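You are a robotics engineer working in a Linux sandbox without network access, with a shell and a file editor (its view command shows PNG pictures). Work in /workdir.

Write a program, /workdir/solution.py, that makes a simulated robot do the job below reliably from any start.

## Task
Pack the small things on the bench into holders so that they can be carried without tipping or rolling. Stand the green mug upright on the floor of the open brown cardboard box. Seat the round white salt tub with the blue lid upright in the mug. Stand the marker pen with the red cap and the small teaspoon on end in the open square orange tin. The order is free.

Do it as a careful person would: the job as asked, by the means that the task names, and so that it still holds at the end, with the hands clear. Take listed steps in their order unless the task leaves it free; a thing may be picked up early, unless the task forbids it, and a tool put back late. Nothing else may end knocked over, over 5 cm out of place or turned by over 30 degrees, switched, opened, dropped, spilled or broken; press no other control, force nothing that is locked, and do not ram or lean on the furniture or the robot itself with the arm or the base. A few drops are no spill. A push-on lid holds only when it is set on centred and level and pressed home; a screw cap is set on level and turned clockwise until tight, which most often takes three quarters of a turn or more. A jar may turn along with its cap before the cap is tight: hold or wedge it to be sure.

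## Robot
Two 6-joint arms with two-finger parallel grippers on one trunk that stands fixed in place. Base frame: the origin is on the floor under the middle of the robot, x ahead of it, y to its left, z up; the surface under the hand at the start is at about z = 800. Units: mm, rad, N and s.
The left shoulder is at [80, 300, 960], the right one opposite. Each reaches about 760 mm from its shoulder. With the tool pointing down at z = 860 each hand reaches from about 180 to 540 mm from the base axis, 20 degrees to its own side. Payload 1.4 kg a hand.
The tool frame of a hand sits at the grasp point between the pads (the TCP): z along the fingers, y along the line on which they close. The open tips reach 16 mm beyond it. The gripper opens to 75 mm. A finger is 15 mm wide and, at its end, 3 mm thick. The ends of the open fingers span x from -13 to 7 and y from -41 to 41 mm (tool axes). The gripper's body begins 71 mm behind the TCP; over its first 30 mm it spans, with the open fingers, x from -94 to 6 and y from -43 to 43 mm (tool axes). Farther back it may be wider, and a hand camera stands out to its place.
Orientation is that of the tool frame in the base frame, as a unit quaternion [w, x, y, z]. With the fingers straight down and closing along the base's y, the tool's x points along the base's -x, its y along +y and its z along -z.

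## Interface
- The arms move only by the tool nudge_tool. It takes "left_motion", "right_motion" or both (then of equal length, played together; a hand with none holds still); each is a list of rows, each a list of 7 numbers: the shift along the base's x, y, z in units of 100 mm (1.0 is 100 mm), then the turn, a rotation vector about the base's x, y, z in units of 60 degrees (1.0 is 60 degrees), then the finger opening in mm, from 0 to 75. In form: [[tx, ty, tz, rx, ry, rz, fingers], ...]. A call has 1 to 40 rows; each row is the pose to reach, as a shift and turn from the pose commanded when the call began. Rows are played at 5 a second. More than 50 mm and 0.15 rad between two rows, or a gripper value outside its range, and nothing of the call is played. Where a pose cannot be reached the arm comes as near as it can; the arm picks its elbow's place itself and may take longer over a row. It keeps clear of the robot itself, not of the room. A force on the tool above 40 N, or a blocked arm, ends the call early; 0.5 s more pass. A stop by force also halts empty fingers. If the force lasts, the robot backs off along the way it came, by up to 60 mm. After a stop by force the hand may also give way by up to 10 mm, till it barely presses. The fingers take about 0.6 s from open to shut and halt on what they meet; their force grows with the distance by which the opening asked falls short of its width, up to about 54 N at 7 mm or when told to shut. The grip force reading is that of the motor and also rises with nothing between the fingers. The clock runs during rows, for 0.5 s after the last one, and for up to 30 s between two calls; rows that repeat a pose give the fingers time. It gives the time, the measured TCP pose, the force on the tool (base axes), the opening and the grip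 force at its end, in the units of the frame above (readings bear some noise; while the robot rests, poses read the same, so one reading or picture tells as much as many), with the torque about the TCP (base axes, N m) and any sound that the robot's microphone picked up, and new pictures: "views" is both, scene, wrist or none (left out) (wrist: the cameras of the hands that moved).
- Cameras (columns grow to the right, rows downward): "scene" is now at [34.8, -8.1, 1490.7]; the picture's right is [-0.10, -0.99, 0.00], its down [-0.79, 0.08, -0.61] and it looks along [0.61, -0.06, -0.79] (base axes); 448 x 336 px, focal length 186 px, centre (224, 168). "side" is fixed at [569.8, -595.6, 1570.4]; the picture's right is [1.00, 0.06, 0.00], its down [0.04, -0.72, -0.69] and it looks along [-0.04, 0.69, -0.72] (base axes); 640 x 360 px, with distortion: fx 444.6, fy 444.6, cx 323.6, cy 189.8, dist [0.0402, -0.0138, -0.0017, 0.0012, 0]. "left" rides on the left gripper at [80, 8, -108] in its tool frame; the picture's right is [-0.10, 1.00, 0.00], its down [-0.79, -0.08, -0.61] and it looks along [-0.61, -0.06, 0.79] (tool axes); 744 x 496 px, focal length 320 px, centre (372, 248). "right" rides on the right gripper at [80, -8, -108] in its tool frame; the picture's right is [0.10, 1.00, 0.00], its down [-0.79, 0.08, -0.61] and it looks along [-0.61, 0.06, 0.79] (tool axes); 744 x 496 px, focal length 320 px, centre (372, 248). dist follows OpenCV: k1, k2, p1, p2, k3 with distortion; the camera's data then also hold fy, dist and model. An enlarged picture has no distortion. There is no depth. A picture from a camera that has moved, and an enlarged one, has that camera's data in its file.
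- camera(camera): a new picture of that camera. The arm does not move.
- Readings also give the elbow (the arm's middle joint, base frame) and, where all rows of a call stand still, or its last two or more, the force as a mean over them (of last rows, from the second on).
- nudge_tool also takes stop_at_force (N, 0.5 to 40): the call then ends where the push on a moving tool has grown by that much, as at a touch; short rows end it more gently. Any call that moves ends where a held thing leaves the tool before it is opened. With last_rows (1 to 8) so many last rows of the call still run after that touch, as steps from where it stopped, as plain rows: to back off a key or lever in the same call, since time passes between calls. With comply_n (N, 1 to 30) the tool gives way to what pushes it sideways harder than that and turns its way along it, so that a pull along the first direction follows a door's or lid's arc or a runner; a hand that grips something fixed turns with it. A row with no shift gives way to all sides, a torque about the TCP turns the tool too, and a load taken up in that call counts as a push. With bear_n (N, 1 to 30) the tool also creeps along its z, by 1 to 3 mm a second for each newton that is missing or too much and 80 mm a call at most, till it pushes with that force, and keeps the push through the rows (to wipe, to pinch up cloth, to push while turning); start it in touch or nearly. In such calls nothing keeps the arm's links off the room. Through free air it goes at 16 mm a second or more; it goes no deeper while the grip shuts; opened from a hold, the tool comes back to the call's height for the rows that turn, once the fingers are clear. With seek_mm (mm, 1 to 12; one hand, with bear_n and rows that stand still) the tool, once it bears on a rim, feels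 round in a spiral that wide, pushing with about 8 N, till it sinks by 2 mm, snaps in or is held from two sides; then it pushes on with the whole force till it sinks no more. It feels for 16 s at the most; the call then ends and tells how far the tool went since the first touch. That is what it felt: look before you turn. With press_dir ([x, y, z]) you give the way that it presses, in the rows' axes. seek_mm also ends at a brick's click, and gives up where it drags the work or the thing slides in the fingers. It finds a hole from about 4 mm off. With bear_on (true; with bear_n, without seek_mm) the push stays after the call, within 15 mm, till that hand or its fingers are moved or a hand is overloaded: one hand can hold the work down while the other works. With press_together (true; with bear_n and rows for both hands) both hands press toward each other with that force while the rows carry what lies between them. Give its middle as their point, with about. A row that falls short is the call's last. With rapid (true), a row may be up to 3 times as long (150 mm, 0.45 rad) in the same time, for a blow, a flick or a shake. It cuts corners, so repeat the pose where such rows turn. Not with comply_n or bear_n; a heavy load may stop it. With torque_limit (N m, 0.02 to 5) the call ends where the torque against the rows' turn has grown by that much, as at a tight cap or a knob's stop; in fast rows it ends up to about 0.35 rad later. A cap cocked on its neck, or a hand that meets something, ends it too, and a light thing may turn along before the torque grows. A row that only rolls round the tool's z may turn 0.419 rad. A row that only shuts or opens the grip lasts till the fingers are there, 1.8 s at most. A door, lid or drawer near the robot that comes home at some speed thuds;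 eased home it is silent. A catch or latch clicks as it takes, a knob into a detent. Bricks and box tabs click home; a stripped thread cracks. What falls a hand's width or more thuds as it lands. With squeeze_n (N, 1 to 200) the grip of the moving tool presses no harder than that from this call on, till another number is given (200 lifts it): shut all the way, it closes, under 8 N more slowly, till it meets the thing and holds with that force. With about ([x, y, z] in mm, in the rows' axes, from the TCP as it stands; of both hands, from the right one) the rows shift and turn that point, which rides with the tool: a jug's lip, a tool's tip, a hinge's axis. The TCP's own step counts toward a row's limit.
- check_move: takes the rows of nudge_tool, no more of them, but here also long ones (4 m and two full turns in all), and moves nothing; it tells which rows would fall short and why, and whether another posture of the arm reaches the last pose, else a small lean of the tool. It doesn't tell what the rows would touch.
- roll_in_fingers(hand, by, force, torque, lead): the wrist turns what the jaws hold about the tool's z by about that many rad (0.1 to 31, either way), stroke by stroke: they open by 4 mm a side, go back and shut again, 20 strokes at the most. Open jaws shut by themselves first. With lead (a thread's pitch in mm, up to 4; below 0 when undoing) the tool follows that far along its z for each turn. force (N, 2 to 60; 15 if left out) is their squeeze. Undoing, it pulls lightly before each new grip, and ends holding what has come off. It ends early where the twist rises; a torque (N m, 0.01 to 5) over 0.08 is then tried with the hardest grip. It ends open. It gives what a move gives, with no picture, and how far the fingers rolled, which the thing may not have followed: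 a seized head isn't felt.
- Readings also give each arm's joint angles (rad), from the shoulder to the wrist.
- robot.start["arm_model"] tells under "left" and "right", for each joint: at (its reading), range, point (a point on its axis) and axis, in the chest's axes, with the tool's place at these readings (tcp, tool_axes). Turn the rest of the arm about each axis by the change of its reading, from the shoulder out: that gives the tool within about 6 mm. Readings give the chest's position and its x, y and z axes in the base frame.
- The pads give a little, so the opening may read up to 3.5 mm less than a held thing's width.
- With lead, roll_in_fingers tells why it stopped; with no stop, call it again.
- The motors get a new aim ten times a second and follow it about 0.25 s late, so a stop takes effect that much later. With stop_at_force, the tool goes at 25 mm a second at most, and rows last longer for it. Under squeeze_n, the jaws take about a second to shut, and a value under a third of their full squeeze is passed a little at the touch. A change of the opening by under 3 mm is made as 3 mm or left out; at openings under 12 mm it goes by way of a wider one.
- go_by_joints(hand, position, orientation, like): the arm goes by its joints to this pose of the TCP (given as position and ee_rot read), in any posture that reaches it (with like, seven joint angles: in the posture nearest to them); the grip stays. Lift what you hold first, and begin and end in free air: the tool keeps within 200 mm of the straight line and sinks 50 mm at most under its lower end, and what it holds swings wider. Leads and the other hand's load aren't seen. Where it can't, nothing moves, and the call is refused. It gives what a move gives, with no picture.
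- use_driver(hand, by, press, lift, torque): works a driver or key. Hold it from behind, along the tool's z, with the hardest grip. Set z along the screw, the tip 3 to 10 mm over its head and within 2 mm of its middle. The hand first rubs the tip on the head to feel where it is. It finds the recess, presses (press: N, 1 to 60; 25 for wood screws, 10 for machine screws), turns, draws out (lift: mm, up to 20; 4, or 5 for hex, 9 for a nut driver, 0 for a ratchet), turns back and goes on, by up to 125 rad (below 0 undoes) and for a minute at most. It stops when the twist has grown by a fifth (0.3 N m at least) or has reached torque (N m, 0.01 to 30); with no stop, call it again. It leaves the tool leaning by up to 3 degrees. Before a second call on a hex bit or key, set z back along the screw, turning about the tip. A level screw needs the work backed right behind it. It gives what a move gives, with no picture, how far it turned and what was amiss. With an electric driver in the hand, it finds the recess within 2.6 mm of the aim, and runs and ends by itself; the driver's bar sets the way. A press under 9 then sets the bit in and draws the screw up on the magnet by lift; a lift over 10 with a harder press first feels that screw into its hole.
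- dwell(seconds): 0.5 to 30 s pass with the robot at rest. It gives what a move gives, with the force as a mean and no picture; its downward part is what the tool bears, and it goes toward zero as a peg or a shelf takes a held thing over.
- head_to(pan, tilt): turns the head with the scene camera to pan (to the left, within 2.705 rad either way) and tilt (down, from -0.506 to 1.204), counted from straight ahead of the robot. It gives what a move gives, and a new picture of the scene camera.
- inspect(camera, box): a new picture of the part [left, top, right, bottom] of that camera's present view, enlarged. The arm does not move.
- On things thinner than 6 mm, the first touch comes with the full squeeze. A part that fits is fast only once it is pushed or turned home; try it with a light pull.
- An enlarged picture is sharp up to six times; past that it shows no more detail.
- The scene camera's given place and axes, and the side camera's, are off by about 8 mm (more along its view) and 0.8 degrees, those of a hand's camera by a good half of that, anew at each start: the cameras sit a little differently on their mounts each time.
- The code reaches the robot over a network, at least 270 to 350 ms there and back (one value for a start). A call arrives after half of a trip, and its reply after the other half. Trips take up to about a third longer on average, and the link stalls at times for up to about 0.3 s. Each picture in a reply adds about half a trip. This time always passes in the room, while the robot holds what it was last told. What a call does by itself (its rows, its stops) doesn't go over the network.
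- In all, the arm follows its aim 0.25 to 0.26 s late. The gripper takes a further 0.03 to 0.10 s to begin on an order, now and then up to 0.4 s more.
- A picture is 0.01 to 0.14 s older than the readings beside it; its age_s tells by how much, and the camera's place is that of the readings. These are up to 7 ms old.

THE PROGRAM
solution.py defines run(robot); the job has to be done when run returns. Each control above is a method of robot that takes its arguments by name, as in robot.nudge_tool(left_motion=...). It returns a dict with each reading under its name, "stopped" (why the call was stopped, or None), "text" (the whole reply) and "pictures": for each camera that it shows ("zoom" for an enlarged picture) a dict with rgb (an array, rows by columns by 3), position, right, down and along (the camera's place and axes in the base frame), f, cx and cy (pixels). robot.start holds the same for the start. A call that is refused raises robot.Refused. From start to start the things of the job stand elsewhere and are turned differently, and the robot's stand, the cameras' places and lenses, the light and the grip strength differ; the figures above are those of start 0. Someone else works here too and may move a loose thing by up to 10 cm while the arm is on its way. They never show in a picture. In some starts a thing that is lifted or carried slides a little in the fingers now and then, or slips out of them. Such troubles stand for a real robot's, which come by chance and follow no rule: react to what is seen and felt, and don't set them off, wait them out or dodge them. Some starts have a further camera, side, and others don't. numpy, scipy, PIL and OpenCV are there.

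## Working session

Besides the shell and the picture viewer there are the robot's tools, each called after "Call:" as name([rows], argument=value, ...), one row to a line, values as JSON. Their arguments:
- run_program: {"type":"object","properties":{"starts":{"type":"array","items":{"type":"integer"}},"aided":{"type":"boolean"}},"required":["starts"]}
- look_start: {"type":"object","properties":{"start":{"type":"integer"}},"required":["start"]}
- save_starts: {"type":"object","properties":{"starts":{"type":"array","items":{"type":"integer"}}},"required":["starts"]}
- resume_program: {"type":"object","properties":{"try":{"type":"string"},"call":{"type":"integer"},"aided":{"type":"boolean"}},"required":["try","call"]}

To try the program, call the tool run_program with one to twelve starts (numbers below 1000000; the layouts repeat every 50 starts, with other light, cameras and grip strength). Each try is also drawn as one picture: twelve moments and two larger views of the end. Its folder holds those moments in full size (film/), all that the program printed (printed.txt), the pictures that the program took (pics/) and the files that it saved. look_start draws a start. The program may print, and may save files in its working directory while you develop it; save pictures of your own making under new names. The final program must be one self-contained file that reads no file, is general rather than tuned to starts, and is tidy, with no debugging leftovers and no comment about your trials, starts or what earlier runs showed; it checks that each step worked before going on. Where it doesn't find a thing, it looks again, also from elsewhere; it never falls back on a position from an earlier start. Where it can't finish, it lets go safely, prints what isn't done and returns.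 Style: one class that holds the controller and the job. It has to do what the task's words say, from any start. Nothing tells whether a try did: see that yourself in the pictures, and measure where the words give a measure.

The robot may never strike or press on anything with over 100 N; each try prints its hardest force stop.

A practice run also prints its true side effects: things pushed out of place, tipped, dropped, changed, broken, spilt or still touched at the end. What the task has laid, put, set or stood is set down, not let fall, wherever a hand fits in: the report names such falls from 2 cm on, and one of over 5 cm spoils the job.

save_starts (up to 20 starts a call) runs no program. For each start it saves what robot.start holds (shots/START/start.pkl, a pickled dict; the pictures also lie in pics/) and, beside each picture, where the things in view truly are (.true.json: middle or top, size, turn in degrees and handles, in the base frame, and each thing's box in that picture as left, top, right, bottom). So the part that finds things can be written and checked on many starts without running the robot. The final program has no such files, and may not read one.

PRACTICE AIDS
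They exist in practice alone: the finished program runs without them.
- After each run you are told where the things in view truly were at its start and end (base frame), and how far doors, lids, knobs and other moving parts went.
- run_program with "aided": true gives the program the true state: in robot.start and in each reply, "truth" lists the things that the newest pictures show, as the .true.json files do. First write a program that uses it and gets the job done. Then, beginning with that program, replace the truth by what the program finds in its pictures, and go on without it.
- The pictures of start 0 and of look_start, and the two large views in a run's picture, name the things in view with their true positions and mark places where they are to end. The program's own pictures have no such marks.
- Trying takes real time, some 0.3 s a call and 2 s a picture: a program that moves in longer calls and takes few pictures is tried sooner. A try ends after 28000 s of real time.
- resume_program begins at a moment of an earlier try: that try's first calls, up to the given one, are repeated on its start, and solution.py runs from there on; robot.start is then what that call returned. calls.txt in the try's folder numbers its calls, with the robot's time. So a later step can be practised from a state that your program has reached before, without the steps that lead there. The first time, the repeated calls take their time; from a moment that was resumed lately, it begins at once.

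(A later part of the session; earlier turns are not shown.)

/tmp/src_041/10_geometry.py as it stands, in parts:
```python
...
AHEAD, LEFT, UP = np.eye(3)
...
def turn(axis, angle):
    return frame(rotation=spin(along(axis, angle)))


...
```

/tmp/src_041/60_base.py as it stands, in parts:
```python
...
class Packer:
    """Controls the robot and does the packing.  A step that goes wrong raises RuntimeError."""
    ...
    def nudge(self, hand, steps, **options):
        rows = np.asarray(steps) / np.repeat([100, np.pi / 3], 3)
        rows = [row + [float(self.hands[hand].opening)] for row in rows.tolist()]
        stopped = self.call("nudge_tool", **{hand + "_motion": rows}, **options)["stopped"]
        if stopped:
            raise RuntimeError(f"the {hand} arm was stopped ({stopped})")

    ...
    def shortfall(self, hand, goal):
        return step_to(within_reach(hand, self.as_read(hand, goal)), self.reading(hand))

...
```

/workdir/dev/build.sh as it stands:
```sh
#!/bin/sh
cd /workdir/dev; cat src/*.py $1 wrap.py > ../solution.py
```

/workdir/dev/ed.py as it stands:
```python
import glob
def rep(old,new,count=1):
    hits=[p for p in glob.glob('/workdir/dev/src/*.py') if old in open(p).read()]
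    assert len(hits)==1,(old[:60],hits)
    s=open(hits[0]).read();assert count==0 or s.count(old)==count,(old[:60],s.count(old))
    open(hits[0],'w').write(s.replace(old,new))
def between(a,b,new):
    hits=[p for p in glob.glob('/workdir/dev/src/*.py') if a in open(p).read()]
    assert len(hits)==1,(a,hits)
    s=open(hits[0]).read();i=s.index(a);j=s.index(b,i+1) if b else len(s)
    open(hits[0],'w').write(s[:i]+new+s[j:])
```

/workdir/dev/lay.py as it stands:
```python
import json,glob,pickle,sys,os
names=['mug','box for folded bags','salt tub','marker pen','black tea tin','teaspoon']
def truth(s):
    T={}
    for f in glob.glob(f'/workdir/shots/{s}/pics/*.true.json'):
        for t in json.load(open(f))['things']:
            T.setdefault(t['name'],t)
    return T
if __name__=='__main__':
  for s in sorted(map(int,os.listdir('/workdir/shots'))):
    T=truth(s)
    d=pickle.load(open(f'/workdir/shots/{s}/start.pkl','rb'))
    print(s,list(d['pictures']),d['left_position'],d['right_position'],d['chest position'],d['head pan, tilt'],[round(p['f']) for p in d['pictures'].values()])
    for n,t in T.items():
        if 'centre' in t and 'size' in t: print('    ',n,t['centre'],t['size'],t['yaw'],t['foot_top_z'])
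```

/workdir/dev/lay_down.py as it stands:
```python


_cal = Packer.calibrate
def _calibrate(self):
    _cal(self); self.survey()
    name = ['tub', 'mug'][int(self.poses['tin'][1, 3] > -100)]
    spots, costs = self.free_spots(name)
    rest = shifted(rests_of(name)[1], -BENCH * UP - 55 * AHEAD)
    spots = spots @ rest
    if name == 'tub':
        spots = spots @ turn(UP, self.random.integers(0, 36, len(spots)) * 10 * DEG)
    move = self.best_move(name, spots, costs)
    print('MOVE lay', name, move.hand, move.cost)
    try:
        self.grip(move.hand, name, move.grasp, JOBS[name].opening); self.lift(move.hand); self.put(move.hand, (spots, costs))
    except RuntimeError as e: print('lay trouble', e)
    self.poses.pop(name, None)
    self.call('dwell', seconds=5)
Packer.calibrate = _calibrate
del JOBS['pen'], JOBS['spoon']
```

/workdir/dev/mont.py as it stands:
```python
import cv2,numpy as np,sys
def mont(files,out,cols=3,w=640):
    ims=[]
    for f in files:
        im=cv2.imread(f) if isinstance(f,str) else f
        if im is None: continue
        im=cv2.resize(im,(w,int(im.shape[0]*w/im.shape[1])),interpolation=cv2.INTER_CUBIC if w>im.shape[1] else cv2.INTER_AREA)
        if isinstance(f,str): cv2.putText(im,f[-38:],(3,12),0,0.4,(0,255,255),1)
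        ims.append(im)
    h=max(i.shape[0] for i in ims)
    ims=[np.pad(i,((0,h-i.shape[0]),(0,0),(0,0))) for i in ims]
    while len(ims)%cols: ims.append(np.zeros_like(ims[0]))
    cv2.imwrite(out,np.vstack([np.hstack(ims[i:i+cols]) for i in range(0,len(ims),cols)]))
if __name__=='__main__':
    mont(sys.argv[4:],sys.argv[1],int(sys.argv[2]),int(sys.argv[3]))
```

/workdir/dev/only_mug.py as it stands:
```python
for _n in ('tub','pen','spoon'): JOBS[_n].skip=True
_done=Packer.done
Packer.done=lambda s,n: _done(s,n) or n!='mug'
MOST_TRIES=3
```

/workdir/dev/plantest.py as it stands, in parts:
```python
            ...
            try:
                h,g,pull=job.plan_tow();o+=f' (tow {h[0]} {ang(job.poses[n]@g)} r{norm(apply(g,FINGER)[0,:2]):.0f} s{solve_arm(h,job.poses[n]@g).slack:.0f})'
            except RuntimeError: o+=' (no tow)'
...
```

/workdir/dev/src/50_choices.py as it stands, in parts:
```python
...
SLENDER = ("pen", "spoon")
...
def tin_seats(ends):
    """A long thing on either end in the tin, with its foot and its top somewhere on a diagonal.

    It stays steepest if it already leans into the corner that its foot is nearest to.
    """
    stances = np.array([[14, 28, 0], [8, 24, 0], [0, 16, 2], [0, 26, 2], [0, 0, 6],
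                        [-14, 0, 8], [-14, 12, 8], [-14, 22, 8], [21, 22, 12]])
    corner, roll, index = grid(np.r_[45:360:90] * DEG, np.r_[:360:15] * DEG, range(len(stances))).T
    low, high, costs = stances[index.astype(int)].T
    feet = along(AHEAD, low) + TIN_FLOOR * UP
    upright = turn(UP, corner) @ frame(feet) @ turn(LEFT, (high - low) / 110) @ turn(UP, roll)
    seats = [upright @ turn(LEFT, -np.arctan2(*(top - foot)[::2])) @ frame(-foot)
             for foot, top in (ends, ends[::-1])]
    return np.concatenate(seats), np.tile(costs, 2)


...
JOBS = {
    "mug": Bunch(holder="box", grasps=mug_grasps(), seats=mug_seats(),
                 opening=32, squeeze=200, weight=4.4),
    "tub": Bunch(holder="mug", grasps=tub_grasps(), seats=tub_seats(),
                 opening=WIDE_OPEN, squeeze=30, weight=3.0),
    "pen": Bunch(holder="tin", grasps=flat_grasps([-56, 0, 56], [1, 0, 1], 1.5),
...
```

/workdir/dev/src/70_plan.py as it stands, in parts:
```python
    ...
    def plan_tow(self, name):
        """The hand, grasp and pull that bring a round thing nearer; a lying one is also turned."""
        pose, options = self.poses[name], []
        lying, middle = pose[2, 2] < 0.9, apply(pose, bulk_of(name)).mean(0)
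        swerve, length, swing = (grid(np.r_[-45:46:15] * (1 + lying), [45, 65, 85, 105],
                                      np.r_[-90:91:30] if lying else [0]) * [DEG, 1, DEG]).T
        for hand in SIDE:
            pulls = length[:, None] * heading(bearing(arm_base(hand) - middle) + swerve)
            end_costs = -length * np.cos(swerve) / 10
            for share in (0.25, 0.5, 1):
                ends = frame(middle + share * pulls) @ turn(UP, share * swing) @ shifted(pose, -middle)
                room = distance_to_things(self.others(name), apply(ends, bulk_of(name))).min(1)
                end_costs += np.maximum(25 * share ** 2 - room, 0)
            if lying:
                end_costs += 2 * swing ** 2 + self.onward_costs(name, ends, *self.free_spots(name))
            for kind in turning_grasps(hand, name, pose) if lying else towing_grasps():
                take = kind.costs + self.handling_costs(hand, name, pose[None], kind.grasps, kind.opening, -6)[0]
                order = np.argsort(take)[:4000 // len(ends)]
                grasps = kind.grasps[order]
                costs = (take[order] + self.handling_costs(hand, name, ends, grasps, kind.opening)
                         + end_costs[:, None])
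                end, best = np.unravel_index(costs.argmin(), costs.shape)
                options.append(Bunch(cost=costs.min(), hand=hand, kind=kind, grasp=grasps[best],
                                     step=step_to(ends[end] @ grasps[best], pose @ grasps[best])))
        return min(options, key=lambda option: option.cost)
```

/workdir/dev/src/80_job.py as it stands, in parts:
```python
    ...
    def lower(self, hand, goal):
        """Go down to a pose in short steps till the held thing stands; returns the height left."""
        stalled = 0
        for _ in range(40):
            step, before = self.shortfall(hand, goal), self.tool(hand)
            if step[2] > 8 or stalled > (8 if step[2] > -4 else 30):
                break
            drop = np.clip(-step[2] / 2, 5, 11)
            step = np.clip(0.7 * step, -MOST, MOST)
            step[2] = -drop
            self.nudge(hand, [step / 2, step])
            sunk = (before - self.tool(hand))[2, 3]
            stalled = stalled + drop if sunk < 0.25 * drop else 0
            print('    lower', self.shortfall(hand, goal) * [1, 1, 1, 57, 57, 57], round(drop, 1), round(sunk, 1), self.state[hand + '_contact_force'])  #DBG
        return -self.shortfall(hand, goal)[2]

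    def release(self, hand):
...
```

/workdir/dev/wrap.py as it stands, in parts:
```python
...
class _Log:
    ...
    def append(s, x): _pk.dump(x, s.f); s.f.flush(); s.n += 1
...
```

```bash
cd /workdir/dev && python - <<'E'
s=open('lay_down.py').read().replace("del JOBS['pen'], JOBS['spoon']","""_done=Packer.done
Packer.done=lambda s,n: _done(s,n) or n in SLENDER
_plan=Packer.plan
def _plan2(s,n):
    m=_plan(s,n)
    if s.poses[n][2,2]<0.9 and not hasattr(s,'forced'): s.forced=1; m.cost=np.inf
    return m
Packer.plan=_plan2""")
open('lay_tow.py','w').write(s)
E
python plantest.py mug 2 3 5 7 20 31 2>&1 | tail; sed -i "s/h,g,pull=job.plan_tow();o+=f' (tow {h\[0\]}/m=job.plan_tow(n);h,g=m.hand,m.grasp;o+=f' (tow {m.cost:.0f} {m.step[:2].round()} {h[0]}/" plantest.py; python plantest.py mug 2 3 5 7 20 31
```

```text
Traceback (most recent call last):
  File "/workdir/dev/plantest.py", line 17, in <module>
    h,g,pull=job.plan_tow();o+=f' (tow {h[0]} {ang(job.poses[n]@g)} r{norm(apply(g,FINGER)[0,:2]):.0f} s{solve_arm(h,job.poses[n]@g).slack:.0f})'
             ~~~~~~~~~~~~^^
TypeError: Packer.plan_tow() missing 1 required positional argument: 'name'
 2 | mug (tow -6 [-103.   18.] l 72 r38 s35) L13 66 s15 1s
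 3 | mug (tow 16 [-97.  40.] r 69 r59 s11) INF 1s
 5 | mug (tow -6 [-105.    9.] l 72 r38 s31) INF 2s
 7 | mug (tow 7 [-84. -63.] r 69 r59 s19) INF 1s
20 | mug (tow -4 [-105.   -7.] r 72 r38 s27) INF 1s
31 | mug (tow 19 [-48. -93.] r 76 r37 s-1) INF 1s
```

```bash
cd /workdir/dev && python - <<'E'
from ed import *
rep('''        return -self.shortfall(hand, goal)[2]
''','''        self.nudge(hand, [np.append(0.6 * stalled * UP, 0 * UP)])
        return -self.shortfall(hand, goal)[2]
''')
E
./build.sh; cat capr.py /tmp/t8.py; rm -f /tmp/capr_*; (python capr.py 041_start157 041_start176 041_start200 041_start152 041_start153 & python capr.py 041_start172 041_start177 041_start179 041_start184; wait)
```

```text
# capture the packer's state at each release of pen/spoon into the tin
import sys,importlib.util,io,contextlib,os,copy
from replay import *
for run in sys.argv[1:]:
    d='/workdir/runs/'+run
    spec=importlib.util.spec_from_file_location('s',d+'/solution.py');S=importlib.util.module_from_spec(spec);spec.loader.exec_module(S)
    r=Fake(d);out=[];rel=S.Packer.release;low=S.Packer.lower;G=[None]
    def lower(self,hand,goal):
        G[0]=goal@S.inverse(self.hands[hand].grip);return low(self,hand,goal)
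    def release(self,hand):
        n=self.hands[hand].held
        if n in('pen','spoon') and self.inside(n,self.held_pose(hand)): out.append(copy.deepcopy((r.i+1,n,hand,G[0],self.held_pose(hand),self.tool(hand),self.poses)))
        return rel(self,hand)
    S.Packer.release=release;S.Packer.lower=lower;S.Packer.dump=lambda *a:None
    with contextlib.redirect_stdout(io.StringIO()):
        try: S.Packer(r).run()
        except End as e: pass
    pickle.dump(out,open(f'/tmp/capr_{run}.pkl','wb'))
from t1 import *
import glob
Z=dict(zip([108,109,110,111,114,115,116,117,118,119,121,122,123,124,126,127,150,166],zip([869,870,870,870,868,870,868,870,871,870,872,871,871,871,869,870,870,868],[873,864,866,862,862,873,873,864,874,863,866,873,865,874,872,866,873,864])))
rows=[]
for f in sorted(glob.glob('/tmp/capr_*')):
    s=int(f.split('start')[1][:-4])
    for i,n,hand,goal,held,tool,poses in pickle.load(open(f,'rb')):
        E=SPOON_ENDS if n=='spoon' else PEN_ENDS;T=inverse(poses['tin'])
        g=apply(T@goal,E);g=g[np.argsort(g[:,2])];h=apply(T@held,E);h=h[np.argsort(h[:,2])]
        pen=''
        if n=='spoon':
            p=apply(T@poses['pen'],PEN_ENDS);p=p[np.argsort(p[:,2])];pen=f' pen {p[0,:2].round()} {p[1,:2].round()} face {(T@held)[:2,2]}'
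        rows.append(f"{n} {Z[s][n=='spoon']} s{s} goal {g[0,:2].round()} {g[1,:2].round()} held {h[0].round()} {h[1,:2].round()} fing {(T@tool)[:3,2]}"+pen)
print('\n'.join(sorted(rows)).replace('. ',' ').replace('.]',']').replace('  ',' '))
```

```bash
cd /tmp && sed -i 's/^Z=.*/Z=__import__("collections").defaultdict(lambda:(0,873),{157:(0,863),176:(0,864),200:(0,866)})/' t8.py && python t8.py | grep spoon; ls /workdir/runs/041_start157/film
```

```text
spoon 863 s157 goal [10 10] [23 22] held [15 4 1] [26 19] fing [ 0.1 -0.8 -0.6] pen [-3 -1] [-27 -26] face [-0.2 1 ]
spoon 864 s176 goal [10 10] [23 22] held [15 9 1] [26 21] fing [ 0.9 0.2 -0.3] pen [-4 2] [-28 -28] face [-1 -0.2]
spoon 866 s200 goal [-10 10] [-22 23] held [-4 13 0] [-20 24] fing [ 1  0.2 -0.1] pen [ 1 -2] [ 25 -28] face [-1 -0.2]
spoon 873 s152 goal [-10 10] [-22 23] held [-6 11 0] [-21 23] fing [1 0.2 0 ] pen [10 5] [27 27] face [-1 -0.2]
spoon 873 s153 goal [-10 -10] [-23 -22] held [ -6 -10  3] [-22 -22] fing [ 1 -0.3 -0 ] pen [6 6] [27 26] face [-1  0.3]
spoon 873 s172 goal [-10 10] [-23 22] held [-8 14 5] [-22 24] fing [ 0.3 0.7 -0.7] pen [-8 -8] [-27 -26] face [-0.3 -1 ]
spoon 873 s177 goal [-10 10] [-23 22] held [-5 10 0] [-20 22] fing [ 1 -0 -0.2] pen [-9 -5] [-26 -28] face [-1 -0]
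spoon 873 s179 goal [-10 10] [-22 23] held [-4 13 2] [-20 23] fing [ 1 -0 -0.1] pen [-3 -1] [ 26 -26] face [-1 0]
spoon 873 s184 goal [-6 6] [-20 20] held [-4 2 3] [-19 20] fing [ 0.7 -0.7 -0 ] pen [ 5 -9] [ 25 -26] face [-0.7 0.7]
00_0s.png
01_18s.png
02_48s.png
03_90s.png
04_121s.png
05_157s.png
06_195s.png
07_242s.png
08_302s.png
09_394s.png
10_491s.png
11_605s.png
```

```bash
cd /workdir/dev && python - <<'E'
from ed import *
rep('[[14, 28, 0], [8, 24, 0], [0, 16, 2]','[[11, 28, 0], [6, 24, 0], [0, 18, 2]')
E
./build.sh lay_tow.py
```

```text
(no output)
```

Call:
run_program(starts=[201,204,206,208,209,210])

```text
start 201: the program ran to its end; ended at 319 s after 233 calls; force stops 0; side effects: none; picture: runs/044_start201/film.png
truly, at the start (base frame, mm): mug middle [590.0, -24.0, 847.0], turned 139.0 degrees; bag box top [579.0, 283.0, 804.0], turned -167.0 degrees; salt tub middle [409.0, 190.0, 861.0], turned 130.0 degrees; marker pen middle [407.0, 55.0, 809.0], turned -137.0 degrees; black tea tin middle [479.0, -209.0, 856.0], turned 165.0 degrees; teaspoon middle [368.0, -256.0, 807.0], turned 116.0 degrees; box for folded bags middle [579.0, 283.0, 845.0], turned -167.0 degrees; rubber stamp middle [580.0, -540.0, 839.0], turned -90.0 degrees; left packing bench drawer middle [573.0, 138.0, 672.0], slid to 0.0 (shut 0.0, open 620.0); flour scoop middle [710.0, -395.0, 821.0], turned 0.0 degrees; lid middle [730.0, -230.0, 809.0], turned -90.0 degrees; ink pad middle [590.0, -670.0, 808.0], turned -90.0 degrees
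truly, at the end (base frame, mm): mug middle [580.0, 287.0, 851.0], turned 179.0 degrees; bag box top [579.0, 283.0, 804.0], turned -167.0 degrees; salt tub middle [601.0, 287.0, 872.0], turned 162.0 degrees; marker pen middle [407.0, 55.0, 809.0], turned -137.0 degrees; black tea tin middle [479.0, -209.0, 856.0], turned 165.0 degrees; teaspoon middle [368.0, -256.0, 807.0], turned 116.0 degrees; box for folded bags middle [579.0, 283.0, 845.0], turned -167.0 degrees; rubber stamp middle [580.0, -540.0, 839.0], turned -90.0 degrees
truly, parts that move: left packing bench drawer slides from 0 (shut) to 620 (open) mm: 0 at the start, 0 to 0 on the way, 0 at the end; price checker switch turns from -7 (shut) to 7 (open) degrees: -7 at the start, -7 to -7 on the way, -7 at the end

start 204: the program ran to its end; ended at 424 s after 317 calls; force stops 0; side effects: none; picture: runs/044_start204/film.png
truly, at the start (base frame, mm): mug middle [727.0, -73.0, 847.0], turned 27.0 degrees; bag box top [629.0, 219.0, 804.0], turned 5.0 degrees; salt tub middle [445.0, 186.0, 861.0], turned -144.0 degrees; marker pen middle [337.0, 76.0, 809.0], turned -115.0 degrees; black tea tin middle [443.0, 17.0, 856.0], turned 42.0 degrees; teaspoon middle [510.0, -238.0, 807.0], turned -95.0 degrees; box for folded bags middle [629.0, 219.0, 845.0], turned 5.0 degrees; rubber stamp middle [630.0, -540.0, 839.0], turned -90.0 degrees; left packing bench drawer middle [623.0, 138.0, 672.0], slid to 0.0 (shut 0.0, open 620.0); flour scoop middle [760.0, -395.0, 821.0], turned 0.0 degrees; lid middle [780.0, -230.0, 809.0], turned -90.0 degrees; right packing bench drawer middle [623.0, -578.0, 672.0], slid to 0.0 (shut 0.0, open 620.0); ink pad middle [640.0,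 -670.0, 808.0], turned -90.0 degrees
truly, at the end (base frame, mm): mug middle [622.0, 198.0, 851.0], turned -5.0 degrees; bag box top [629.0, 219.0, 804.0], turned 5.0 degrees; salt tub middle [608.0, 200.0, 872.0], turned -143.0 degrees; marker pen middle [337.0, 76.0, 809.0], turned -115.0 degrees; black tea tin middle [443.0, 17.0, 856.0], turned 42.0 degrees; teaspoon middle [510.0, -238.0, 807.0], turned -95.0 degrees; box for folded bags middle [629.0, 219.0, 845.0], turned 5.0 degrees; rubber stamp middle [630.0, -540.0, 839.0], turned -90.0 degrees
truly, parts that move: left packing bench drawer slides from 0 (shut) to 620 (open) mm: 0 at the start, 0 to 0 on the way, 0 at the end; right packing bench drawer slides from 0 (shut) to 620 (open) mm: 0 at the start, 0 to 0 on the way, 0 at the end; price checker switch turns from -7 (shut) to 7 (open) degrees: -7 at the start, -7 to -7 on the way, -7 at the end

start 206: the program ran to its end; ended at 530 s after 394 calls; force stops 0; side effects: salt tub on the floor; picture: runs/044_start206/film.png
truly, at the start (base frame, mm): mug middle [529.0, -71.0, 847.0], turned 176.0 degrees; bag box top [541.0, 161.0, 804.0], turned -1.0 degrees; salt tub middle [399.0, 206.0, 861.0], turned 179.0 degrees; marker pen middle [324.0, -137.0, 809.0], turned 116.0 degrees; black tea tin middle [533.0, -201.0, 856.0], turned -4.0 degrees; teaspoon middle [289.0, -346.0, 807.0], turned -77.0 degrees; box for folded bags middle [541.0, 161.0, 845.0], turned -1.0 degrees; lid middle [730.0, -280.0, 809.0], turned -90.0 degrees; flour scoop middle [710.0, -445.0, 821.0], turned 0.0 degrees; rubber stamp middle [580.0, -590.0, 839.0], turned -90.0 degrees; left packing bench drawer middle [573.0, 88.0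, 672.0], slid to 0.0 (shut 0.0, open 620.0); right packing bench drawer middle [573.0, -628.0, 672.0], slid to 0.0 (shut 0.0, open 620.0)
truly, at the end (base frame, mm): mug middle [541.0, 175.0, 851.0], turned -169.0 degrees; bag box top [541.0, 161.0, 804.0], turned -1.0 degrees; salt tub middle [409.0, 106.0, 29.0], turned -11.0 degrees; marker pen middle [324.0, -137.0, 809.0], turned 116.0 degrees; black tea tin middle [533.0, -201.0, 856.0], turned -4.0 degrees; teaspoon middle [289.0, -346.0, 807.0], turned -77.0 degrees; box for folded bags middle [541.0, 161.0, 845.0], turned -1.0 degrees; rubber stamp middle [580.0, -590.0, 839.0], turned -90.0 degrees
truly, parts that move: left packing bench drawer slides from 0 (shut) to 620 (open) mm: 0 at the start, 0 to 0 on the way, 0 at the end; right packing bench drawer slides from 0 (shut) to 620 (open) mm: 0 at the start, 0 to 0 on the way, 0 at the end; price checker switch turns from -7 (shut) to 7 (open) degrees: -7 at the start, -7 to -7 on the way, -7 at the end

start 208: the program ran to its end; ended at 313 s after 230 calls; force stops 0; side effects: none; picture: runs/044_start208/film.png
truly, at the start (base frame, mm): mug middle [619.0, 87.0, 847.0], turned 28.0 degrees; bag box top [638.0, 260.0, 804.0], turned 0.0 degrees; salt tub middle [369.0, 247.0, 861.0], turned -39.0 degrees; marker pen middle [351.0, 7.0, 809.0], turned 5.0 degrees; black tea tin middle [501.0, -74.0, 856.0], turned 34.0 degrees; teaspoon middle [348.0, -197.0, 807.0], turned -115.0 degrees; box for folded bags middle [638.0, 260.0, 845.0], turned 0.0 degrees; left packing bench drawer middle [623.0, 188.0, 672.0], slid to 0.0 (shut 0.0, open 620.0); rubber stamp middle [630.0, -490.0, 839.0], turned -90.0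 degrees; flour scoop middle [760.0, -345.0, 821.0], turned 0.0 degrees; right packing bench drawer middle [623.0, -528.0, 672.0], slid to 0.0 (shut 0.0, open 620.0); ink pad middle [640.0, -620.0, 808.0], turned -90.0 degrees; lid middle [780.0, -180.0, 809.0], turned -90.0 degrees
truly, at the end (base frame, mm): mug middle [629.0, 268.0, 851.0], turned 30.0 degrees; bag box top [638.0, 260.0, 804.0], turned 0.0 degrees; salt tub middle [618.0, 259.0, 872.0], turned -45.0 degrees; marker pen middle [351.0, 7.0, 809.0], turned 5.0 degrees; black tea tin middle [501.0, -74.0, 856.0], turned 34.0 degrees; teaspoon middle [348.0, -197.0, 807.0], turned -115.0 degrees; box for folded bags middle [638.0, 260.0, 845.0], turned 0.0 degrees; rubber stamp middle [630.0, -490.0, 839.0], turned -90.0 degrees
truly, parts that move: left packing bench drawer slides from 0 (shut) to 620 (open) mm: 0 at the start, 0 to 0 on the way, 0 at the end; right packing bench drawer slides from 0 (shut) to 620 (open) mm: 0 at the start, 0 to 0 on the way, 0 at the end; price checker switch turns from -7 (shut) to 7 (open) degrees: -7 at the start, -7 to -7 on the way, -7 at the end

start 209: the program ran to its end; ended at 551 s after 413 calls; force stops 0; side effects: salt tub on the floor; picture: runs/044_start209/film.png
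truly, at the start (base frame, mm): mug middle [483.0, 4.0, 847.0], turned 72.0 degrees; bag box top [538.0, 223.0, 804.0], turned 60.0 degrees; salt tub middle [328.0, 185.0, 861.0], turned -29.0 degrees; marker pen middle [331.0, 44.0, 809.0], turned -60.0 degrees; black tea tin middle [476.0, -180.0, 856.0], turned -104.0 degrees; teaspoon middle [321.0, -181.0, 807.0], turned -84.0 degrees; box for folded bags middle [538.0, 223.0, 845.0], turned 60.0 degrees; rubber stamp middle [580.0, -540.0, 839.0], turned -90.0 degrees; left packing bench drawer middle [573.0, 138.0, 672.0], slid to 0.0 (shut 0.0, open 620.0); flour scoop middle [710.0, -395.0, 821.0], turned 0.0 degrees; lid middle [730.0, -230.0, 809.0], turned -90.0 degrees; ink pad middle [590.0, -670.0, 808.0], turned -90.0 degrees
truly, at the end (base frame, mm): mug middle [525.0, 250.0, 851.0], turned 87.0 degrees; bag box top [538.0, 223.0, 804.0], turned 60.0 degrees; salt tub middle [-228.0, 279.0, 29.0], turned -83.0 degrees; marker pen middle [331.0, 44.0, 809.0], turned -60.0 degrees; black tea tin middle [509.0, -128.0, 856.0], turned -104.0 degrees; teaspoon middle [321.0, -181.0, 807.0], turned -84.0 degrees; box for folded bags middle [538.0, 223.0, 845.0], turned 60.0 degrees; rubber stamp middle [580.0, -540.0, 839.0], turned -90.0 degrees
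truly, parts that move: left packing bench drawer slides from 0 (shut) to 620 (open) mm: 0 at the start, 0 to 0 on the way, 0 at the end; price checker switch turns from -7 (shut) to 7 (open) degrees: -7 at the start, -7 to -7 on the way, -7 at the end; right packing bench drawer slides from 0 (shut) to 620 (open) mm: 0 at the start, 0 to 0 on the way, 0 at the end

start 210: the program ran to its end; ended at 307 s after 227 calls; force stops 0; side effects: none; picture: runs/044_start210/film.png
truly, at the start (base frame, mm): mug middle [622.0, 155.0, 847.0], turned 114.0 degrees; salt tub middle [394.0, 313.0, 861.0], turned -107.0 degrees; marker pen middle [385.0, -39.0, 809.0], turned -147.0 degrees; black tea tin middle [486.0, 90.0, 856.0], turned 60.0 degrees; teaspoon middle [474.0, -289.0, 807.0], turned -23.0 degrees; rubber stamp middle [630.0, -490.0, 839.0], turned -90.0 degrees; flour scoop middle [760.0, -345.0, 821.0], turned 0.0 degrees; box for folded bags middle [664.0, 390.0, 845.0], turned 10.0 degrees; right packing bench drawer middle [623.0, -528.0, 672.0], slid to 0.0 (shut 0.0, open 620.0); ink pad middle [640.0, -620.0, 808.0], turned -90.0 degrees; left packing bench drawer middle [623.0, 188.0, 672.0], slid to 0.0 (shut 0.0, open 620.0); lid middle [780.0, -180.0, 809.0], turned -90.0 degrees
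truly, at the end (base frame, mm): mug middle [650.0, 399.0, 851.0], turned 163.0 degrees; salt tub middle [671.0, 394.0, 872.0], turned -104.0 degrees; marker pen middle [385.0, -39.0, 809.0], turned -147.0 degrees; black tea tin middle [486.0, 90.0, 856.0], turned 60.0 degrees; teaspoon middle [474.0, -289.0, 807.0], turned -23.0 degrees; rubber stamp middle [630.0, -490.0, 839.0], turned -90.0 degrees; box for folded bags middle [664.0, 390.0, 845.0], turned 10.0 degrees
truly, parts that move: right packing bench drawer slides from 0 (shut) to 620 (open) mm: 0 at the start, 0 to 0 on the way, 0 at the end; left packing bench drawer slides from 0 (shut) to 620 (open) mm: 0 at the start, 0 to 0 on the way, 0 at the end; price checker switch turns from -7 (shut) to 7 (open) degrees: -7 at the start, -7 to -7 on the way, -7 at the end; spray bottle trigger turns from 0 (shut) to 20 (open) degrees: -0 at the start, -0 to -0 on the way, -0 at the end
```

```bash
cd /workdir/dev && for s in 201 206 209 204 208 210; do echo == $s; grep "^MOVE\|^TOW\|Trouble\|trouble\|unloaded\|^!!\|^  grip" ../runs/044_start$s/out.txt | cut -c1-150 | head -9; done; for s in 201 206 209; do echo == $s;  grep "locate tub\|^MOVE\|^TOW" ../runs/044_start$s/out.txt | cut -c1-90 | head -10; done
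```

```text
== 201
MOVE lay tub left 3.217172495677021
  grip 56.9 28.2 [-0.8, -0.6, 0.8] [-0.  0.  0.]
lay trouble the tub is caught on its way down
  unloaded [409.3 190.9 910.8]
MOVE mug left 1.1  [-3.4 36.  86.6] -46/50/0 call 120
  grip 7.7 56.5 [-5.1, 3.7, -0.2] [-2.6 -0.5 -1.1]
  unloaded [590.9 256.2 891.6]
MOVE tub left 5.8  [  0.   0. 108.] -20/70/0 call 180
  grip 54.7 26.5 [-3.1, 1.4, 0.6] [-0.6  1.  -1.4]
== 206
MOVE lay tub left 3.0964539113436356
  grip 57.0 27.8 [-0.5, -0.2, 2.2] [0.1 0.  0.5]
  unloaded [335.  365.4 828.1]
MOVE mug left 0.7  [15.  32.9 86.6] -40/50/0 call 121
  grip 8.5 58.1 [-1.7, 0.4, 1.5] [-0.6 -1.2  3. ]
  unloaded [553.4 142.2 885.3]
TOW tub left -5.4 [-6.  0. 75.] 91/0/0 [-97.7  -9.1   0.    0.    0.  -29.8] call 185
  grip 57.0 29.6 [-0.1, 0.7, 0.9] [-0.9  0.1  2.3]
  unloaded [234.6 321.1 831.3]
== 209
MOVE lay tub left 3.5784149597516524
  grip 56.8 29.2 [-0.4, -0.9, 2.6] [0.3 0.2 1.6]
  unloaded [322.  397.6 828.7]
MOVE mug left 0.0  [-36.8   4.6  88.4] -32/28/0 call 140
  grip 5.9 59.0 [1.7, -1.7, 2.5] [-2.4 -1.   0.7]
  unloaded [518.7 200.9 891.3]
TOW tub left -0.7 [-5.9 -1.2 75. ] 105/0/12 [-95.8 -20.7   0.    0.    0.  -29.8] call 198
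  grip 57.6 29.9 [-0.1, 0.8, 0.9] [0.6 1.  0.1]
  unloaded [226.9 340.  823.1]
== 204
MOVE lay mug right 35.49380645850903
  grip 9.1 58.7 [5.3, 0.6, 0.6] [-1.6 -0.4 -2.9]
  unloaded [405.5 -97.8 869.8]
TOW mug right -1.9 [-13.5 -23.4  25. ] -49/-0/3 [-49.1 -69.4   0.    0.    0.    0. ] call 122
Trouble: the mug is not where it was.
MOVE mug right 12.6 relay [-32.6  15.5  86.6] 128/-40/12 call 152
  grip 7.7 59.7 [0.2, 3.0, 0.2] [-1.2 -1.  -2.2]
  unloaded [355.6 -71.  886.4]
MOVE mug left 0.2  [ 8.3 35.7 87.8] -46/40/0 call 198
== 208
!! 1 None ['left hand out of reach, approached as far as the arm can: row 4 (row 4: joint 4 at its end (1 is at the shoulder); short by 22.0 mm and 0.
MOVE lay mug right 30.524923792290174
  grip 13.6 52.9 [2.6, 1.1, 1.0] [-1.1  0.3  2.2]
lay trouble the right hand is held back
!! 91 None ['right hand out of reach, approached as far as the arm can: row 1 (row 1: the arm is stretched; short by 5.0 mm and 0.017 rad)']
!! 93 None ['right hand out of reach, approached as far as the arm can: row 2 (row 2: the arm is stretched; short by 6.0 mm and 0.035 rad)']
  unloaded [636.3  94.3 890.7]
MOVE mug left 0.2  [-16.6 -32.7  87.8] -19/40/0 call 116
  grip 6.3 52.8 [0.0, -0.7, 1.7] [-0.7  0.5  0.6]
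== 210
MOVE lay mug left inf
  grip 6.6 59.8 [0.1, 0.0, 0.8] [-2.9 -0.6 -0.4]
lay trouble the mug cannot be set down as it is held
  unloaded [610.5 107.5 888.1]
MOVE mug left 1.0  [ 20.5 -29.8  86.6] -30/50/0 call 106
  grip 7.7 59.4 [-1.4, 0.5, 0.8] [0.  1.6 0.1]
  unloaded [657.1 426.4 892.1]
MOVE tub left 6.5  [  0.   0. 108.] 3/62/0 call 167
  grip 56.0 28.9 [0.3, 1.0, 1.0] [ 0.1  0.7 -0.8]
== 201
  locate tub [(array([395.5, 191.8, 800. ]), 3, np.float64(1.0), np.float64(1.0)), (array(
  locate tub [(array([405.5, 193.7, 800. ]), 0, np.float64(1.0), np.float64(1.0)), (array(
  locate tub [(array([405.3, 193.6, 800. ]), 1, np.float64(0.99), np.float64(2.83))]
MOVE lay tub left 3.217172495677021
  locate tub [(array([418.8, 184.5, 800. ]), -1, np.float64(0.99), np.float64(2.81))]
MOVE mug left 1.1  [-3.4 36.  86.6] -46/50/0 call 120
  locate tub [(array([418.9, 184.4, 800. ]), 0, np.float64(0.99), np.float64(2.79))]
MOVE tub left 5.8  [  0.   0. 108.] -20/70/0 call 180
  locate tub [(array([596.8, 292.8, 811. ]), 32, np.float64(0.79), np.float64(1.52))]
== 206
  locate tub [(array([396.1, 208.3, 800. ]), 11, np.float64(1.0), np.float64(1.0)), (array
  locate tub [(array([402.5, 205.4, 800. ]), 5, np.float64(1.0), np.float64(1.0)), (array(
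  locate tub [(array([402.3, 205.4, 800. ]), 5, np.float64(0.96), np.float64(2.79))]
MOVE lay tub left 3.0964539113436356
  locate tub [(array([226.8, 544.9, 800. ]), 1, np.float64(0.12), np.float64(1.92))]
  locate tub [(array([548.6, -82.4, 807. ]), 15, np.float64(0.03), np.float64(1.56)), (arr
  locate tub [(array([334.5, 258.1, 829. ]), 91, np.float64(0.75), np.float64(2.0)), (arra
MOVE mug left 0.7  [15.  32.9 86.6] -40/50/0 call 121
  locate tub [(array([334.5, 258.1, 829. ]), 91, np.float64(0.75), np.float64(2.0))]
TOW tub left -5.4 [-6.  0. 75.] 91/0/0 [-97.7  -9.1   0.    0.    0.  -29.8] call 185
== 209
  locate tub [(array([325.4, 178.4, 800. ]), 7, np.float64(1.0), np.float64(1.0)), (array(
  locate tub [(array([328.3, 188. , 800. ]), 7, np.float64(1.0), np.float64(1.0)), (array(
  locate tub [(array([328.1, 188. , 800. ]), 7, np.float64(0.99), np.float64(2.78))]
MOVE lay tub left 3.5784149597516524
  locate tub [(array([214.3, 556.6, 800. ]), 2, np.float64(0.17), np.float64(1.82)), (arra
  locate tub [(array([481.9,  -6.2, 807. ]), 98, np.float64(0.03), np.float64(1.55)), (arr
  locate tub [(array([351.1, 294.9, 829. ]), 106, np.float64(0.72), np.float64(2.0)), (arr
MOVE mug left 0.0  [-36.8   4.6  88.4] -32/28/0 call 140
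  locate tub [(array([351. , 294.9, 829. ]), 105, np.float64(0.73), np.float64(2.0))]
TOW tub left -0.7 [-5.9 -1.2 75. ] 105/0/12 [-95.8 -20.7   0.    0.    0.  -29.8] call 198
```

```bash
cd /workdir/dev && grep -A6 "^TOW" ../runs/044_start204/out.txt | cut -c1-150; sed -n 60,135p src/40_finding.py; python mont.py /tmp/m.png 4 450 $(ls ../runs/044_start204/v01[234]*take*.jpg | head -4)
```

```text
TOW mug right -1.9 [-13.5 -23.4  25. ] -49/-0/3 [-49.1 -69.4   0.    0.    0.    0. ] call 122
  take look [-12.9  -0.5  -0.9   0.   -0.    1.2] 0.07 0.17 0.94
Trouble: the mug is not where it was.
  locate box [(array([628.5, 220.5, 800. ]), 5, np.float64(0.9), np.float64(2.62))]
  locate tub [(array([443.5, 188.7, 800. ]), -1, np.float64(0.97), np.float64(2.73))]
  locate tin [(array([440.9,  18.5, 800. ]), 42, np.float64(0.76), np.float64(2.86))]
  locate mug [(array([ 434.7, -190.2,  839. ]), 33, np.float64(0.07), np.float64(2.5))]
    colours = np.concatenate([[colours] * len(points) for colours, points, _ in edges])
    points, normals = (np.concatenate([edge[i] for edge in edges]) for i in (1, 2))
    rays = place_of(view.pose) - points
    scale = view.f / np.maximum(-rays @ axis_of(view.pose, 2), 1)
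    offsets = np.arange(-reach - 3, reach + 3.1, 0.5)
    pixels = project(view, points)
    lines = pixels[:, None] + (normals * scale[:, None])[:, None] * offsets[:, None]
    profiles = np.zeros(lines.shape[:2], np.float32)
    for kind in set(colours):
        profiles[colours == kind] = colour_at(view, kind, lines[colours == kind])
    seen = cv2.erode(sample(view.seen, lines), np.ones((1, 9))) > 0.99
    within, beyond = (cv2.filter2D(profiles, -1, np.maximum(side * EDGE, 0)) for side in (1, -1))
    contrast = norm(cv2.filter2D(sample(view.colours["tone"], lines), -1, EDGE))
    contrast *= contrast == cv2.dilate(contrast, np.ones((1, 7)))
    steps = (within - beyond) * seen
    faint = np.clip(within * beyond, 0, 1) * 0.6 * contrast / (contrast + 0.08) * seen
    best = np.argmax(np.maximum(steps, faint) * np.maximum(1 - 0.5 * (offsets / reach) ** 2, 0), 1)
    way = points[:, None] + unit(rays)[:, None] * np.arange(6, 220, 5.0)[:, None]
    middle = len(offsets) // 2
    shown = seen[:, middle] & (distance_to_things(others, way).min(1) > 2)
    found = np.flatnonzero(shown), best[shown]
    return Bunch(points=apply(inverse(pose), points[shown]), targets=lines[found],
                 normals=(normals / scale[:, None])[shown], share=shown.mean(),
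                 sharpness=np.clip(2 * np.maximum(steps, faint)[found] - 0.3, 0, 1),
                 hits=np.clip(2 * steps[shown, middle - 4:middle + 5].max(1, initial=0) - 0.3, 0, 1),
                 filled=np.minimum(within[shown, middle - 2], 1))


def evidence_of(traces):
    """The count of outline points that show where they should, less that of the others."""
    return sum(np.sum(2 * one.hits - 1) for one in traces)


def agreement(traces):
    """The share of an outline that shows where it should; hits all on one side count for less."""
    hits = sum(one.hits.sum() - norm((one.hits - one.hits.mean()) @ unit(one.normals)) / 2
               for one in traces if one.share)
    shown = sum(one.share for one in traces)
    return hits / (sum(len(one.hits) for one in traces) + 1e-9) * min(shown / 0.2, 1)


def fit(views, name, pose, others, spread=(30, 30, 0, 0, 0, 0.5), pivot=None, reach=8):
    """Move a thing to its edges, as freely as spread allows in the pivot's frame.

    Each picture may shift by its doubt as well.  The score, from 0 to 1, tells how well the
    pictures agree with the outline, and shown how much of the outline they can see at all.
    Whether the thing is present is a milder test, which also counts the colour inside.
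    """
    pivot = frame(place_of(pose)) if pivot is None else pivot
    local, state = inverse(pivot) @ pose, np.zeros(6 + 2 * len(views))
    give = [view.doubt * view.f / norm(place_of(pose - view.pose)) for view in views]

    def unpack(values):
        moved = [Bunch(**{**vars(view), "centre": view.centre + size * shift})
                 for view, size, shift in zip(views, give, values[6:].reshape(-1, 2))]
        return pivot @ nudged(frame(), values[:6] * spread) @ local, moved

    def misfit(step):
        guess, moved = unpack(state + step)
        return np.concatenate([dot(project(view, apply(guess, one.points)) - one.targets, one.normals)
                               for view, one in zip(moved, traces)])

    for limit in (reach, reach, reach / 2 + 1, 4, 3, 3):
        pose, moved = unpack(state)
        traces = [trace(view, name, pose, others, limit) for view in moved]
        sharpness = np.concatenate([one.sharpness for one in traces])
        value, slopes = slopes_of(misfit, np.full(len(state), 1e-3))
        step = 0 * state
        for _ in range(4):
            weighted = slopes.T * sharpness / (1 + (3 * (value + slopes @ step) / limit) ** 2) / 20
            step = np.linalg.solve(weighted @ slopes + np.eye(len(state)), -weighted @ value - state)
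        state = state + step
    filled = np.concatenate([one.filled for one in traces])
    best = max(agreement([one]) * min(one.share / 0.5, 1) for one in traces)
    score = (agreement(traces) + max(agreement(traces), best)) / 2
    return Bunch(pose=pose, views=moved, evidence=evidence_of(traces), score=score,
```

View /tmp/m.png

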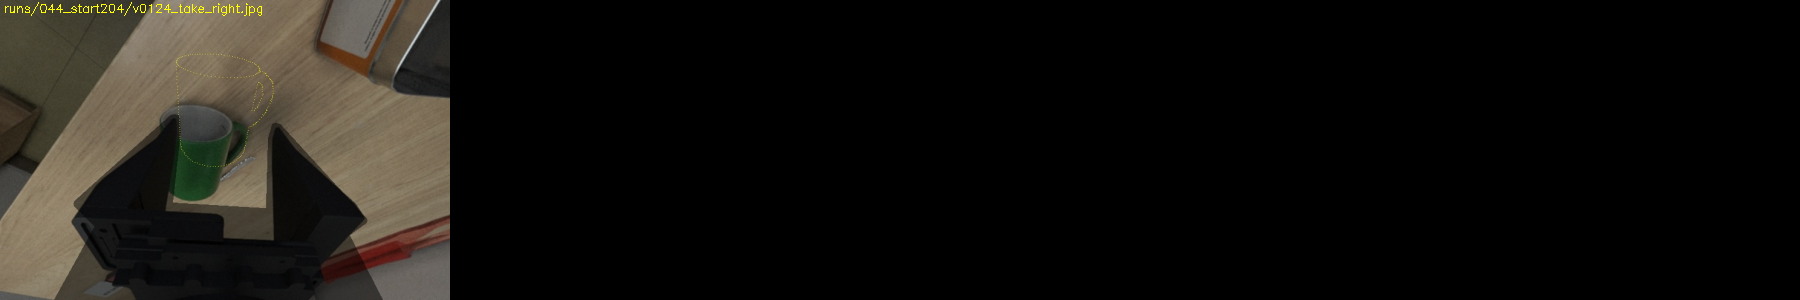

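```bash
cd /workdir/dev && python - <<'E'
from ed import *
rep('np.r_[-45:46:15] * (1 + lying)','np.r_[-45:46:15] * (3 if lying else 1)')
rep('''            end_costs = -length * np.cos(swerve) / 10
''','''            end_costs = np.maximum(440 - (middle + pulls)[:, 0], 0) / 2 - length * np.cos(swerve) / 10
''')
rep('"""The hand, grasp and pull that bring a round thing nearer; a lying one is also turned."""','"""The hand, grasp and pull that bring a round thing within easy reach; a lying one may turn."""')
E
./build.sh lay_tow.py
```

```text
(no output)
```

Call:
run_program(starts=[206,209,211,212])

```text
start 206: the program ran to its end; ended at 583 s after 439 calls; force stops 0; side effects: none; picture: runs/045_start206/film.png
truly, at the start (base frame, mm): mug middle [529.0, -71.0, 847.0], turned 176.0 degrees; bag box top [541.0, 161.0, 804.0], turned -1.0 degrees; salt tub middle [399.0, 206.0, 861.0], turned 179.0 degrees; marker pen middle [324.0, -137.0, 809.0], turned 116.0 degrees; black tea tin middle [533.0, -201.0, 856.0], turned -4.0 degrees; teaspoon middle [289.0, -346.0, 807.0], turned -77.0 degrees; box for folded bags middle [541.0, 161.0, 845.0], turned -1.0 degrees; lid middle [730.0, -280.0, 809.0], turned -90.0 degrees; flour scoop middle [710.0, -445.0, 821.0], turned 0.0 degrees; rubber stamp middle [580.0, -590.0, 839.0], turned -90.0 degrees; left packing bench drawer middle [573.0, 88.0, 672.0], slid to 0.0 (shut 0.0, open 620.0); right packing bench drawer middle [573.0, -628.0, 672.0], slid to 0.0 (shut 0.0, open 620.0)
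truly, at the end (base frame, mm): mug middle [520.0, 177.0, 851.0], turned -170.0 degrees; bag box top [544.0, 162.0, 804.0], turned -2.0 degrees; salt tub middle [541.0, 178.0, 872.0], turned 161.0 degrees; marker pen middle [324.0, -137.0, 809.0], turned 116.0 degrees; black tea tin middle [533.0, -201.0, 856.0], turned -4.0 degrees; teaspoon middle [289.0, -346.0, 807.0], turned -77.0 degrees; box for folded bags middle [544.0, 162.0, 845.0], turned -2.0 degrees; rubber stamp middle [580.0, -590.0, 839.0], turned -90.0 degrees
truly, parts that move: left packing bench drawer slides from 0 (shut) to 620 (open) mm: 0 at the start, 0 to 0 on the way, 0 at the end; right packing bench drawer slides from 0 (shut) to 620 (open) mm: 0 at the start, 0 to 0 on the way, 0 at the end; price checker switch turns from -7 (shut) to 7 (open) degrees: -7 at the start, -7 to -7 on the way, -7 at the end

start 209: the program ran to its end; ended at 634 s after 453 calls; force stops 0; side effects: none; picture: runs/045_start209/film.png
truly, at the start (base frame, mm): mug middle [483.0, 4.0, 847.0], turned 72.0 degrees; bag box top [538.0, 223.0, 804.0], turned 60.0 degrees; salt tub middle [328.0, 185.0, 861.0], turned -29.0 degrees; marker pen middle [331.0, 44.0, 809.0], turned -60.0 degrees; black tea tin middle [476.0, -180.0, 856.0], turned -104.0 degrees; teaspoon middle [321.0, -181.0, 807.0], turned -84.0 degrees; box for folded bags middle [538.0, 223.0, 845.0], turned 60.0 degrees; rubber stamp middle [580.0, -540.0, 839.0], turned -90.0 degrees; left packing bench drawer middle [573.0, 138.0, 672.0], slid to 0.0 (shut 0.0, open 620.0); flour scoop middle [710.0, -395.0, 821.0], turned 0.0 degrees; lid middle [730.0, -230.0, 809.0], turned -90.0 degrees; ink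 pad middle [590.0, -670.0, 808.0], turned -90.0 degrees
truly, at the end (base frame, mm): mug middle [515.0, 250.0, 851.0], turned 104.0 degrees; bag box top [540.0, 223.0, 804.0], turned 60.0 degrees; salt tub middle [549.0, 231.0, 927.0], turned -128.0 degrees; marker pen middle [331.0, 44.0, 809.0], turned -60.0 degrees; black tea tin middle [476.0, -180.0, 856.0], turned -104.0 degrees; teaspoon middle [321.0, -181.0, 807.0], turned -84.0 degrees; box for folded bags middle [540.0, 223.0, 845.0], turned 60.0 degrees; rubber stamp middle [580.0, -540.0, 839.0], turned -90.0 degrees
truly, parts that move: left packing bench drawer slides from 0 (shut) to 620 (open) mm: 0 at the start, 0 to 0 on the way, 0 at the end; price checker switch turns from -7 (shut) to 7 (open) degrees: -7 at the start, -7 to -7 on the way, -7 at the end; right packing bench drawer slides from 0 (shut) to 620 (open) mm: 0 at the start, 0 to 0 on the way, 0 at the end

start 211: the program ran to its end; ended at 357 s after 269 calls; force stops 0; side effects: none; picture: runs/045_start211/film.png
truly, at the start (base frame, mm): mug middle [664.0, 150.0, 847.0], turned 139.0 degrees; bag box top [649.0, 361.0, 804.0], turned -75.0 degrees; salt tub middle [461.0, 367.0, 861.0], turned 137.0 degrees; marker pen middle [415.0, 64.0, 809.0], turned -104.0 degrees; black tea tin middle [541.0, -109.0, 856.0], turned -65.0 degrees; teaspoon middle [539.0, -250.0, 807.0], turned 70.0 degrees; rubber stamp middle [630.0, -490.0, 839.0], turned -90.0 degrees; box for folded bags middle [649.0, 361.0, 845.0], turned -75.0 degrees; flour scoop middle [760.0, -345.0, 821.0], turned 0.0 degrees; right packing bench drawer middle [623.0, -528.0, 672.0], slid to 0.0 (shut 0.0, open 620.0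); left packing bench drawer middle [623.0, 188.0, 672.0], slid to 0.0 (shut 0.0, open 620.0); ink pad middle [640.0, -620.0, 808.0], turned -90.0 degrees; lid middle [780.0, -180.0, 809.0], turned -90.0 degrees
truly, at the end (base frame, mm): mug middle [636.0, 369.0, 851.0], turned 164.0 degrees; bag box top [649.0, 361.0, 804.0], turned -74.0 degrees; salt tub middle [657.0, 362.0, 872.0], turned 153.0 degrees; marker pen middle [415.0, 64.0, 809.0], turned -104.0 degrees; black tea tin middle [541.0, -109.0, 856.0], turned -65.0 degrees; teaspoon middle [539.0, -250.0, 807.0], turned 70.0 degrees; rubber stamp middle [630.0, -490.0, 839.0], turned -90.0 degrees; box for folded bags middle [649.0, 361.0, 845.0], turned -74.0 degrees
truly, parts that move: right packing bench drawer slides from 0 (shut) to 620 (open) mm: 0 at the start, 0 to 0 on the way, 0 at the end; left packing bench drawer slides from 0 (shut) to 620 (open) mm: 0 at the start, 0 to 0 on the way, 0 at the end; price checker switch turns from -7 (shut) to 7 (open) degrees: -7 at the start, -7 to -7 on the way, -7 at the end

start 212: the program ran to its end; ended at 516 s after 386 calls; force stops 0; side effects: none; picture: runs/045_start212/film.png
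truly, at the start (base frame, mm): mug middle [603.0, 105.0, 847.0], turned 63.0 degrees; bag box top [547.0, 287.0, 804.0], turned -1.0 degrees; salt tub middle [353.0, 156.0, 861.0], turned -31.0 degrees; marker pen middle [368.0, -55.0, 809.0], turned -65.0 degrees; black tea tin middle [532.0, -234.0, 856.0], turned -69.0 degrees; teaspoon middle [394.0, -176.0, 807.0], turned -1.0 degrees; box for folded bags middle [547.0, 287.0, 845.0], turned -1.0 degrees; rubber stamp middle [630.0, -540.0, 839.0], turned -90.0 degrees; left packing bench drawer middle [623.0, 138.0, 672.0], slid to 0.0 (shut 0.0, open 620.0); flour scoop middle [760.0, -395.0, 821.0], turned 0.0 degrees; lid middle [780.0, -230.0, 809.0], turned -90.0 degrees; right packing bench drawer middle [623.0, -578.0, 672.0], slid to 0.0 (shut 0.0, open 620.0); ink pad middle [640.0, -670.0, 808.0], turned -90.0 degrees
truly, at the end (base frame, mm): mug middle [578.0, 303.0, 851.0], turned 87.0 degrees; bag box top [547.0, 287.0, 804.0], turned -2.0 degrees; salt tub middle [579.0, 285.0, 872.0], turned 24.0 degrees; marker pen middle [368.0, -55.0, 809.0], turned -65.0 degrees; black tea tin middle [533.0, -232.0, 856.0], turned -71.0 degrees; teaspoon middle [394.0, -176.0, 807.0], turned -1.0 degrees; box for folded bags middle [547.0, 287.0, 845.0], turned -2.0 degrees; rubber stamp middle [630.0, -540.0, 839.0], turned -90.0 degrees
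truly, parts that move: left packing bench drawer slides from 0 (shut) to 620 (open) mm: 0 at the start, 0 to 0 on the way, 0 at the end; right packing bench drawer slides from 0 (shut) to 620 (open) mm: 0 at the start, 0 to 0 on the way, 0 at the end
```

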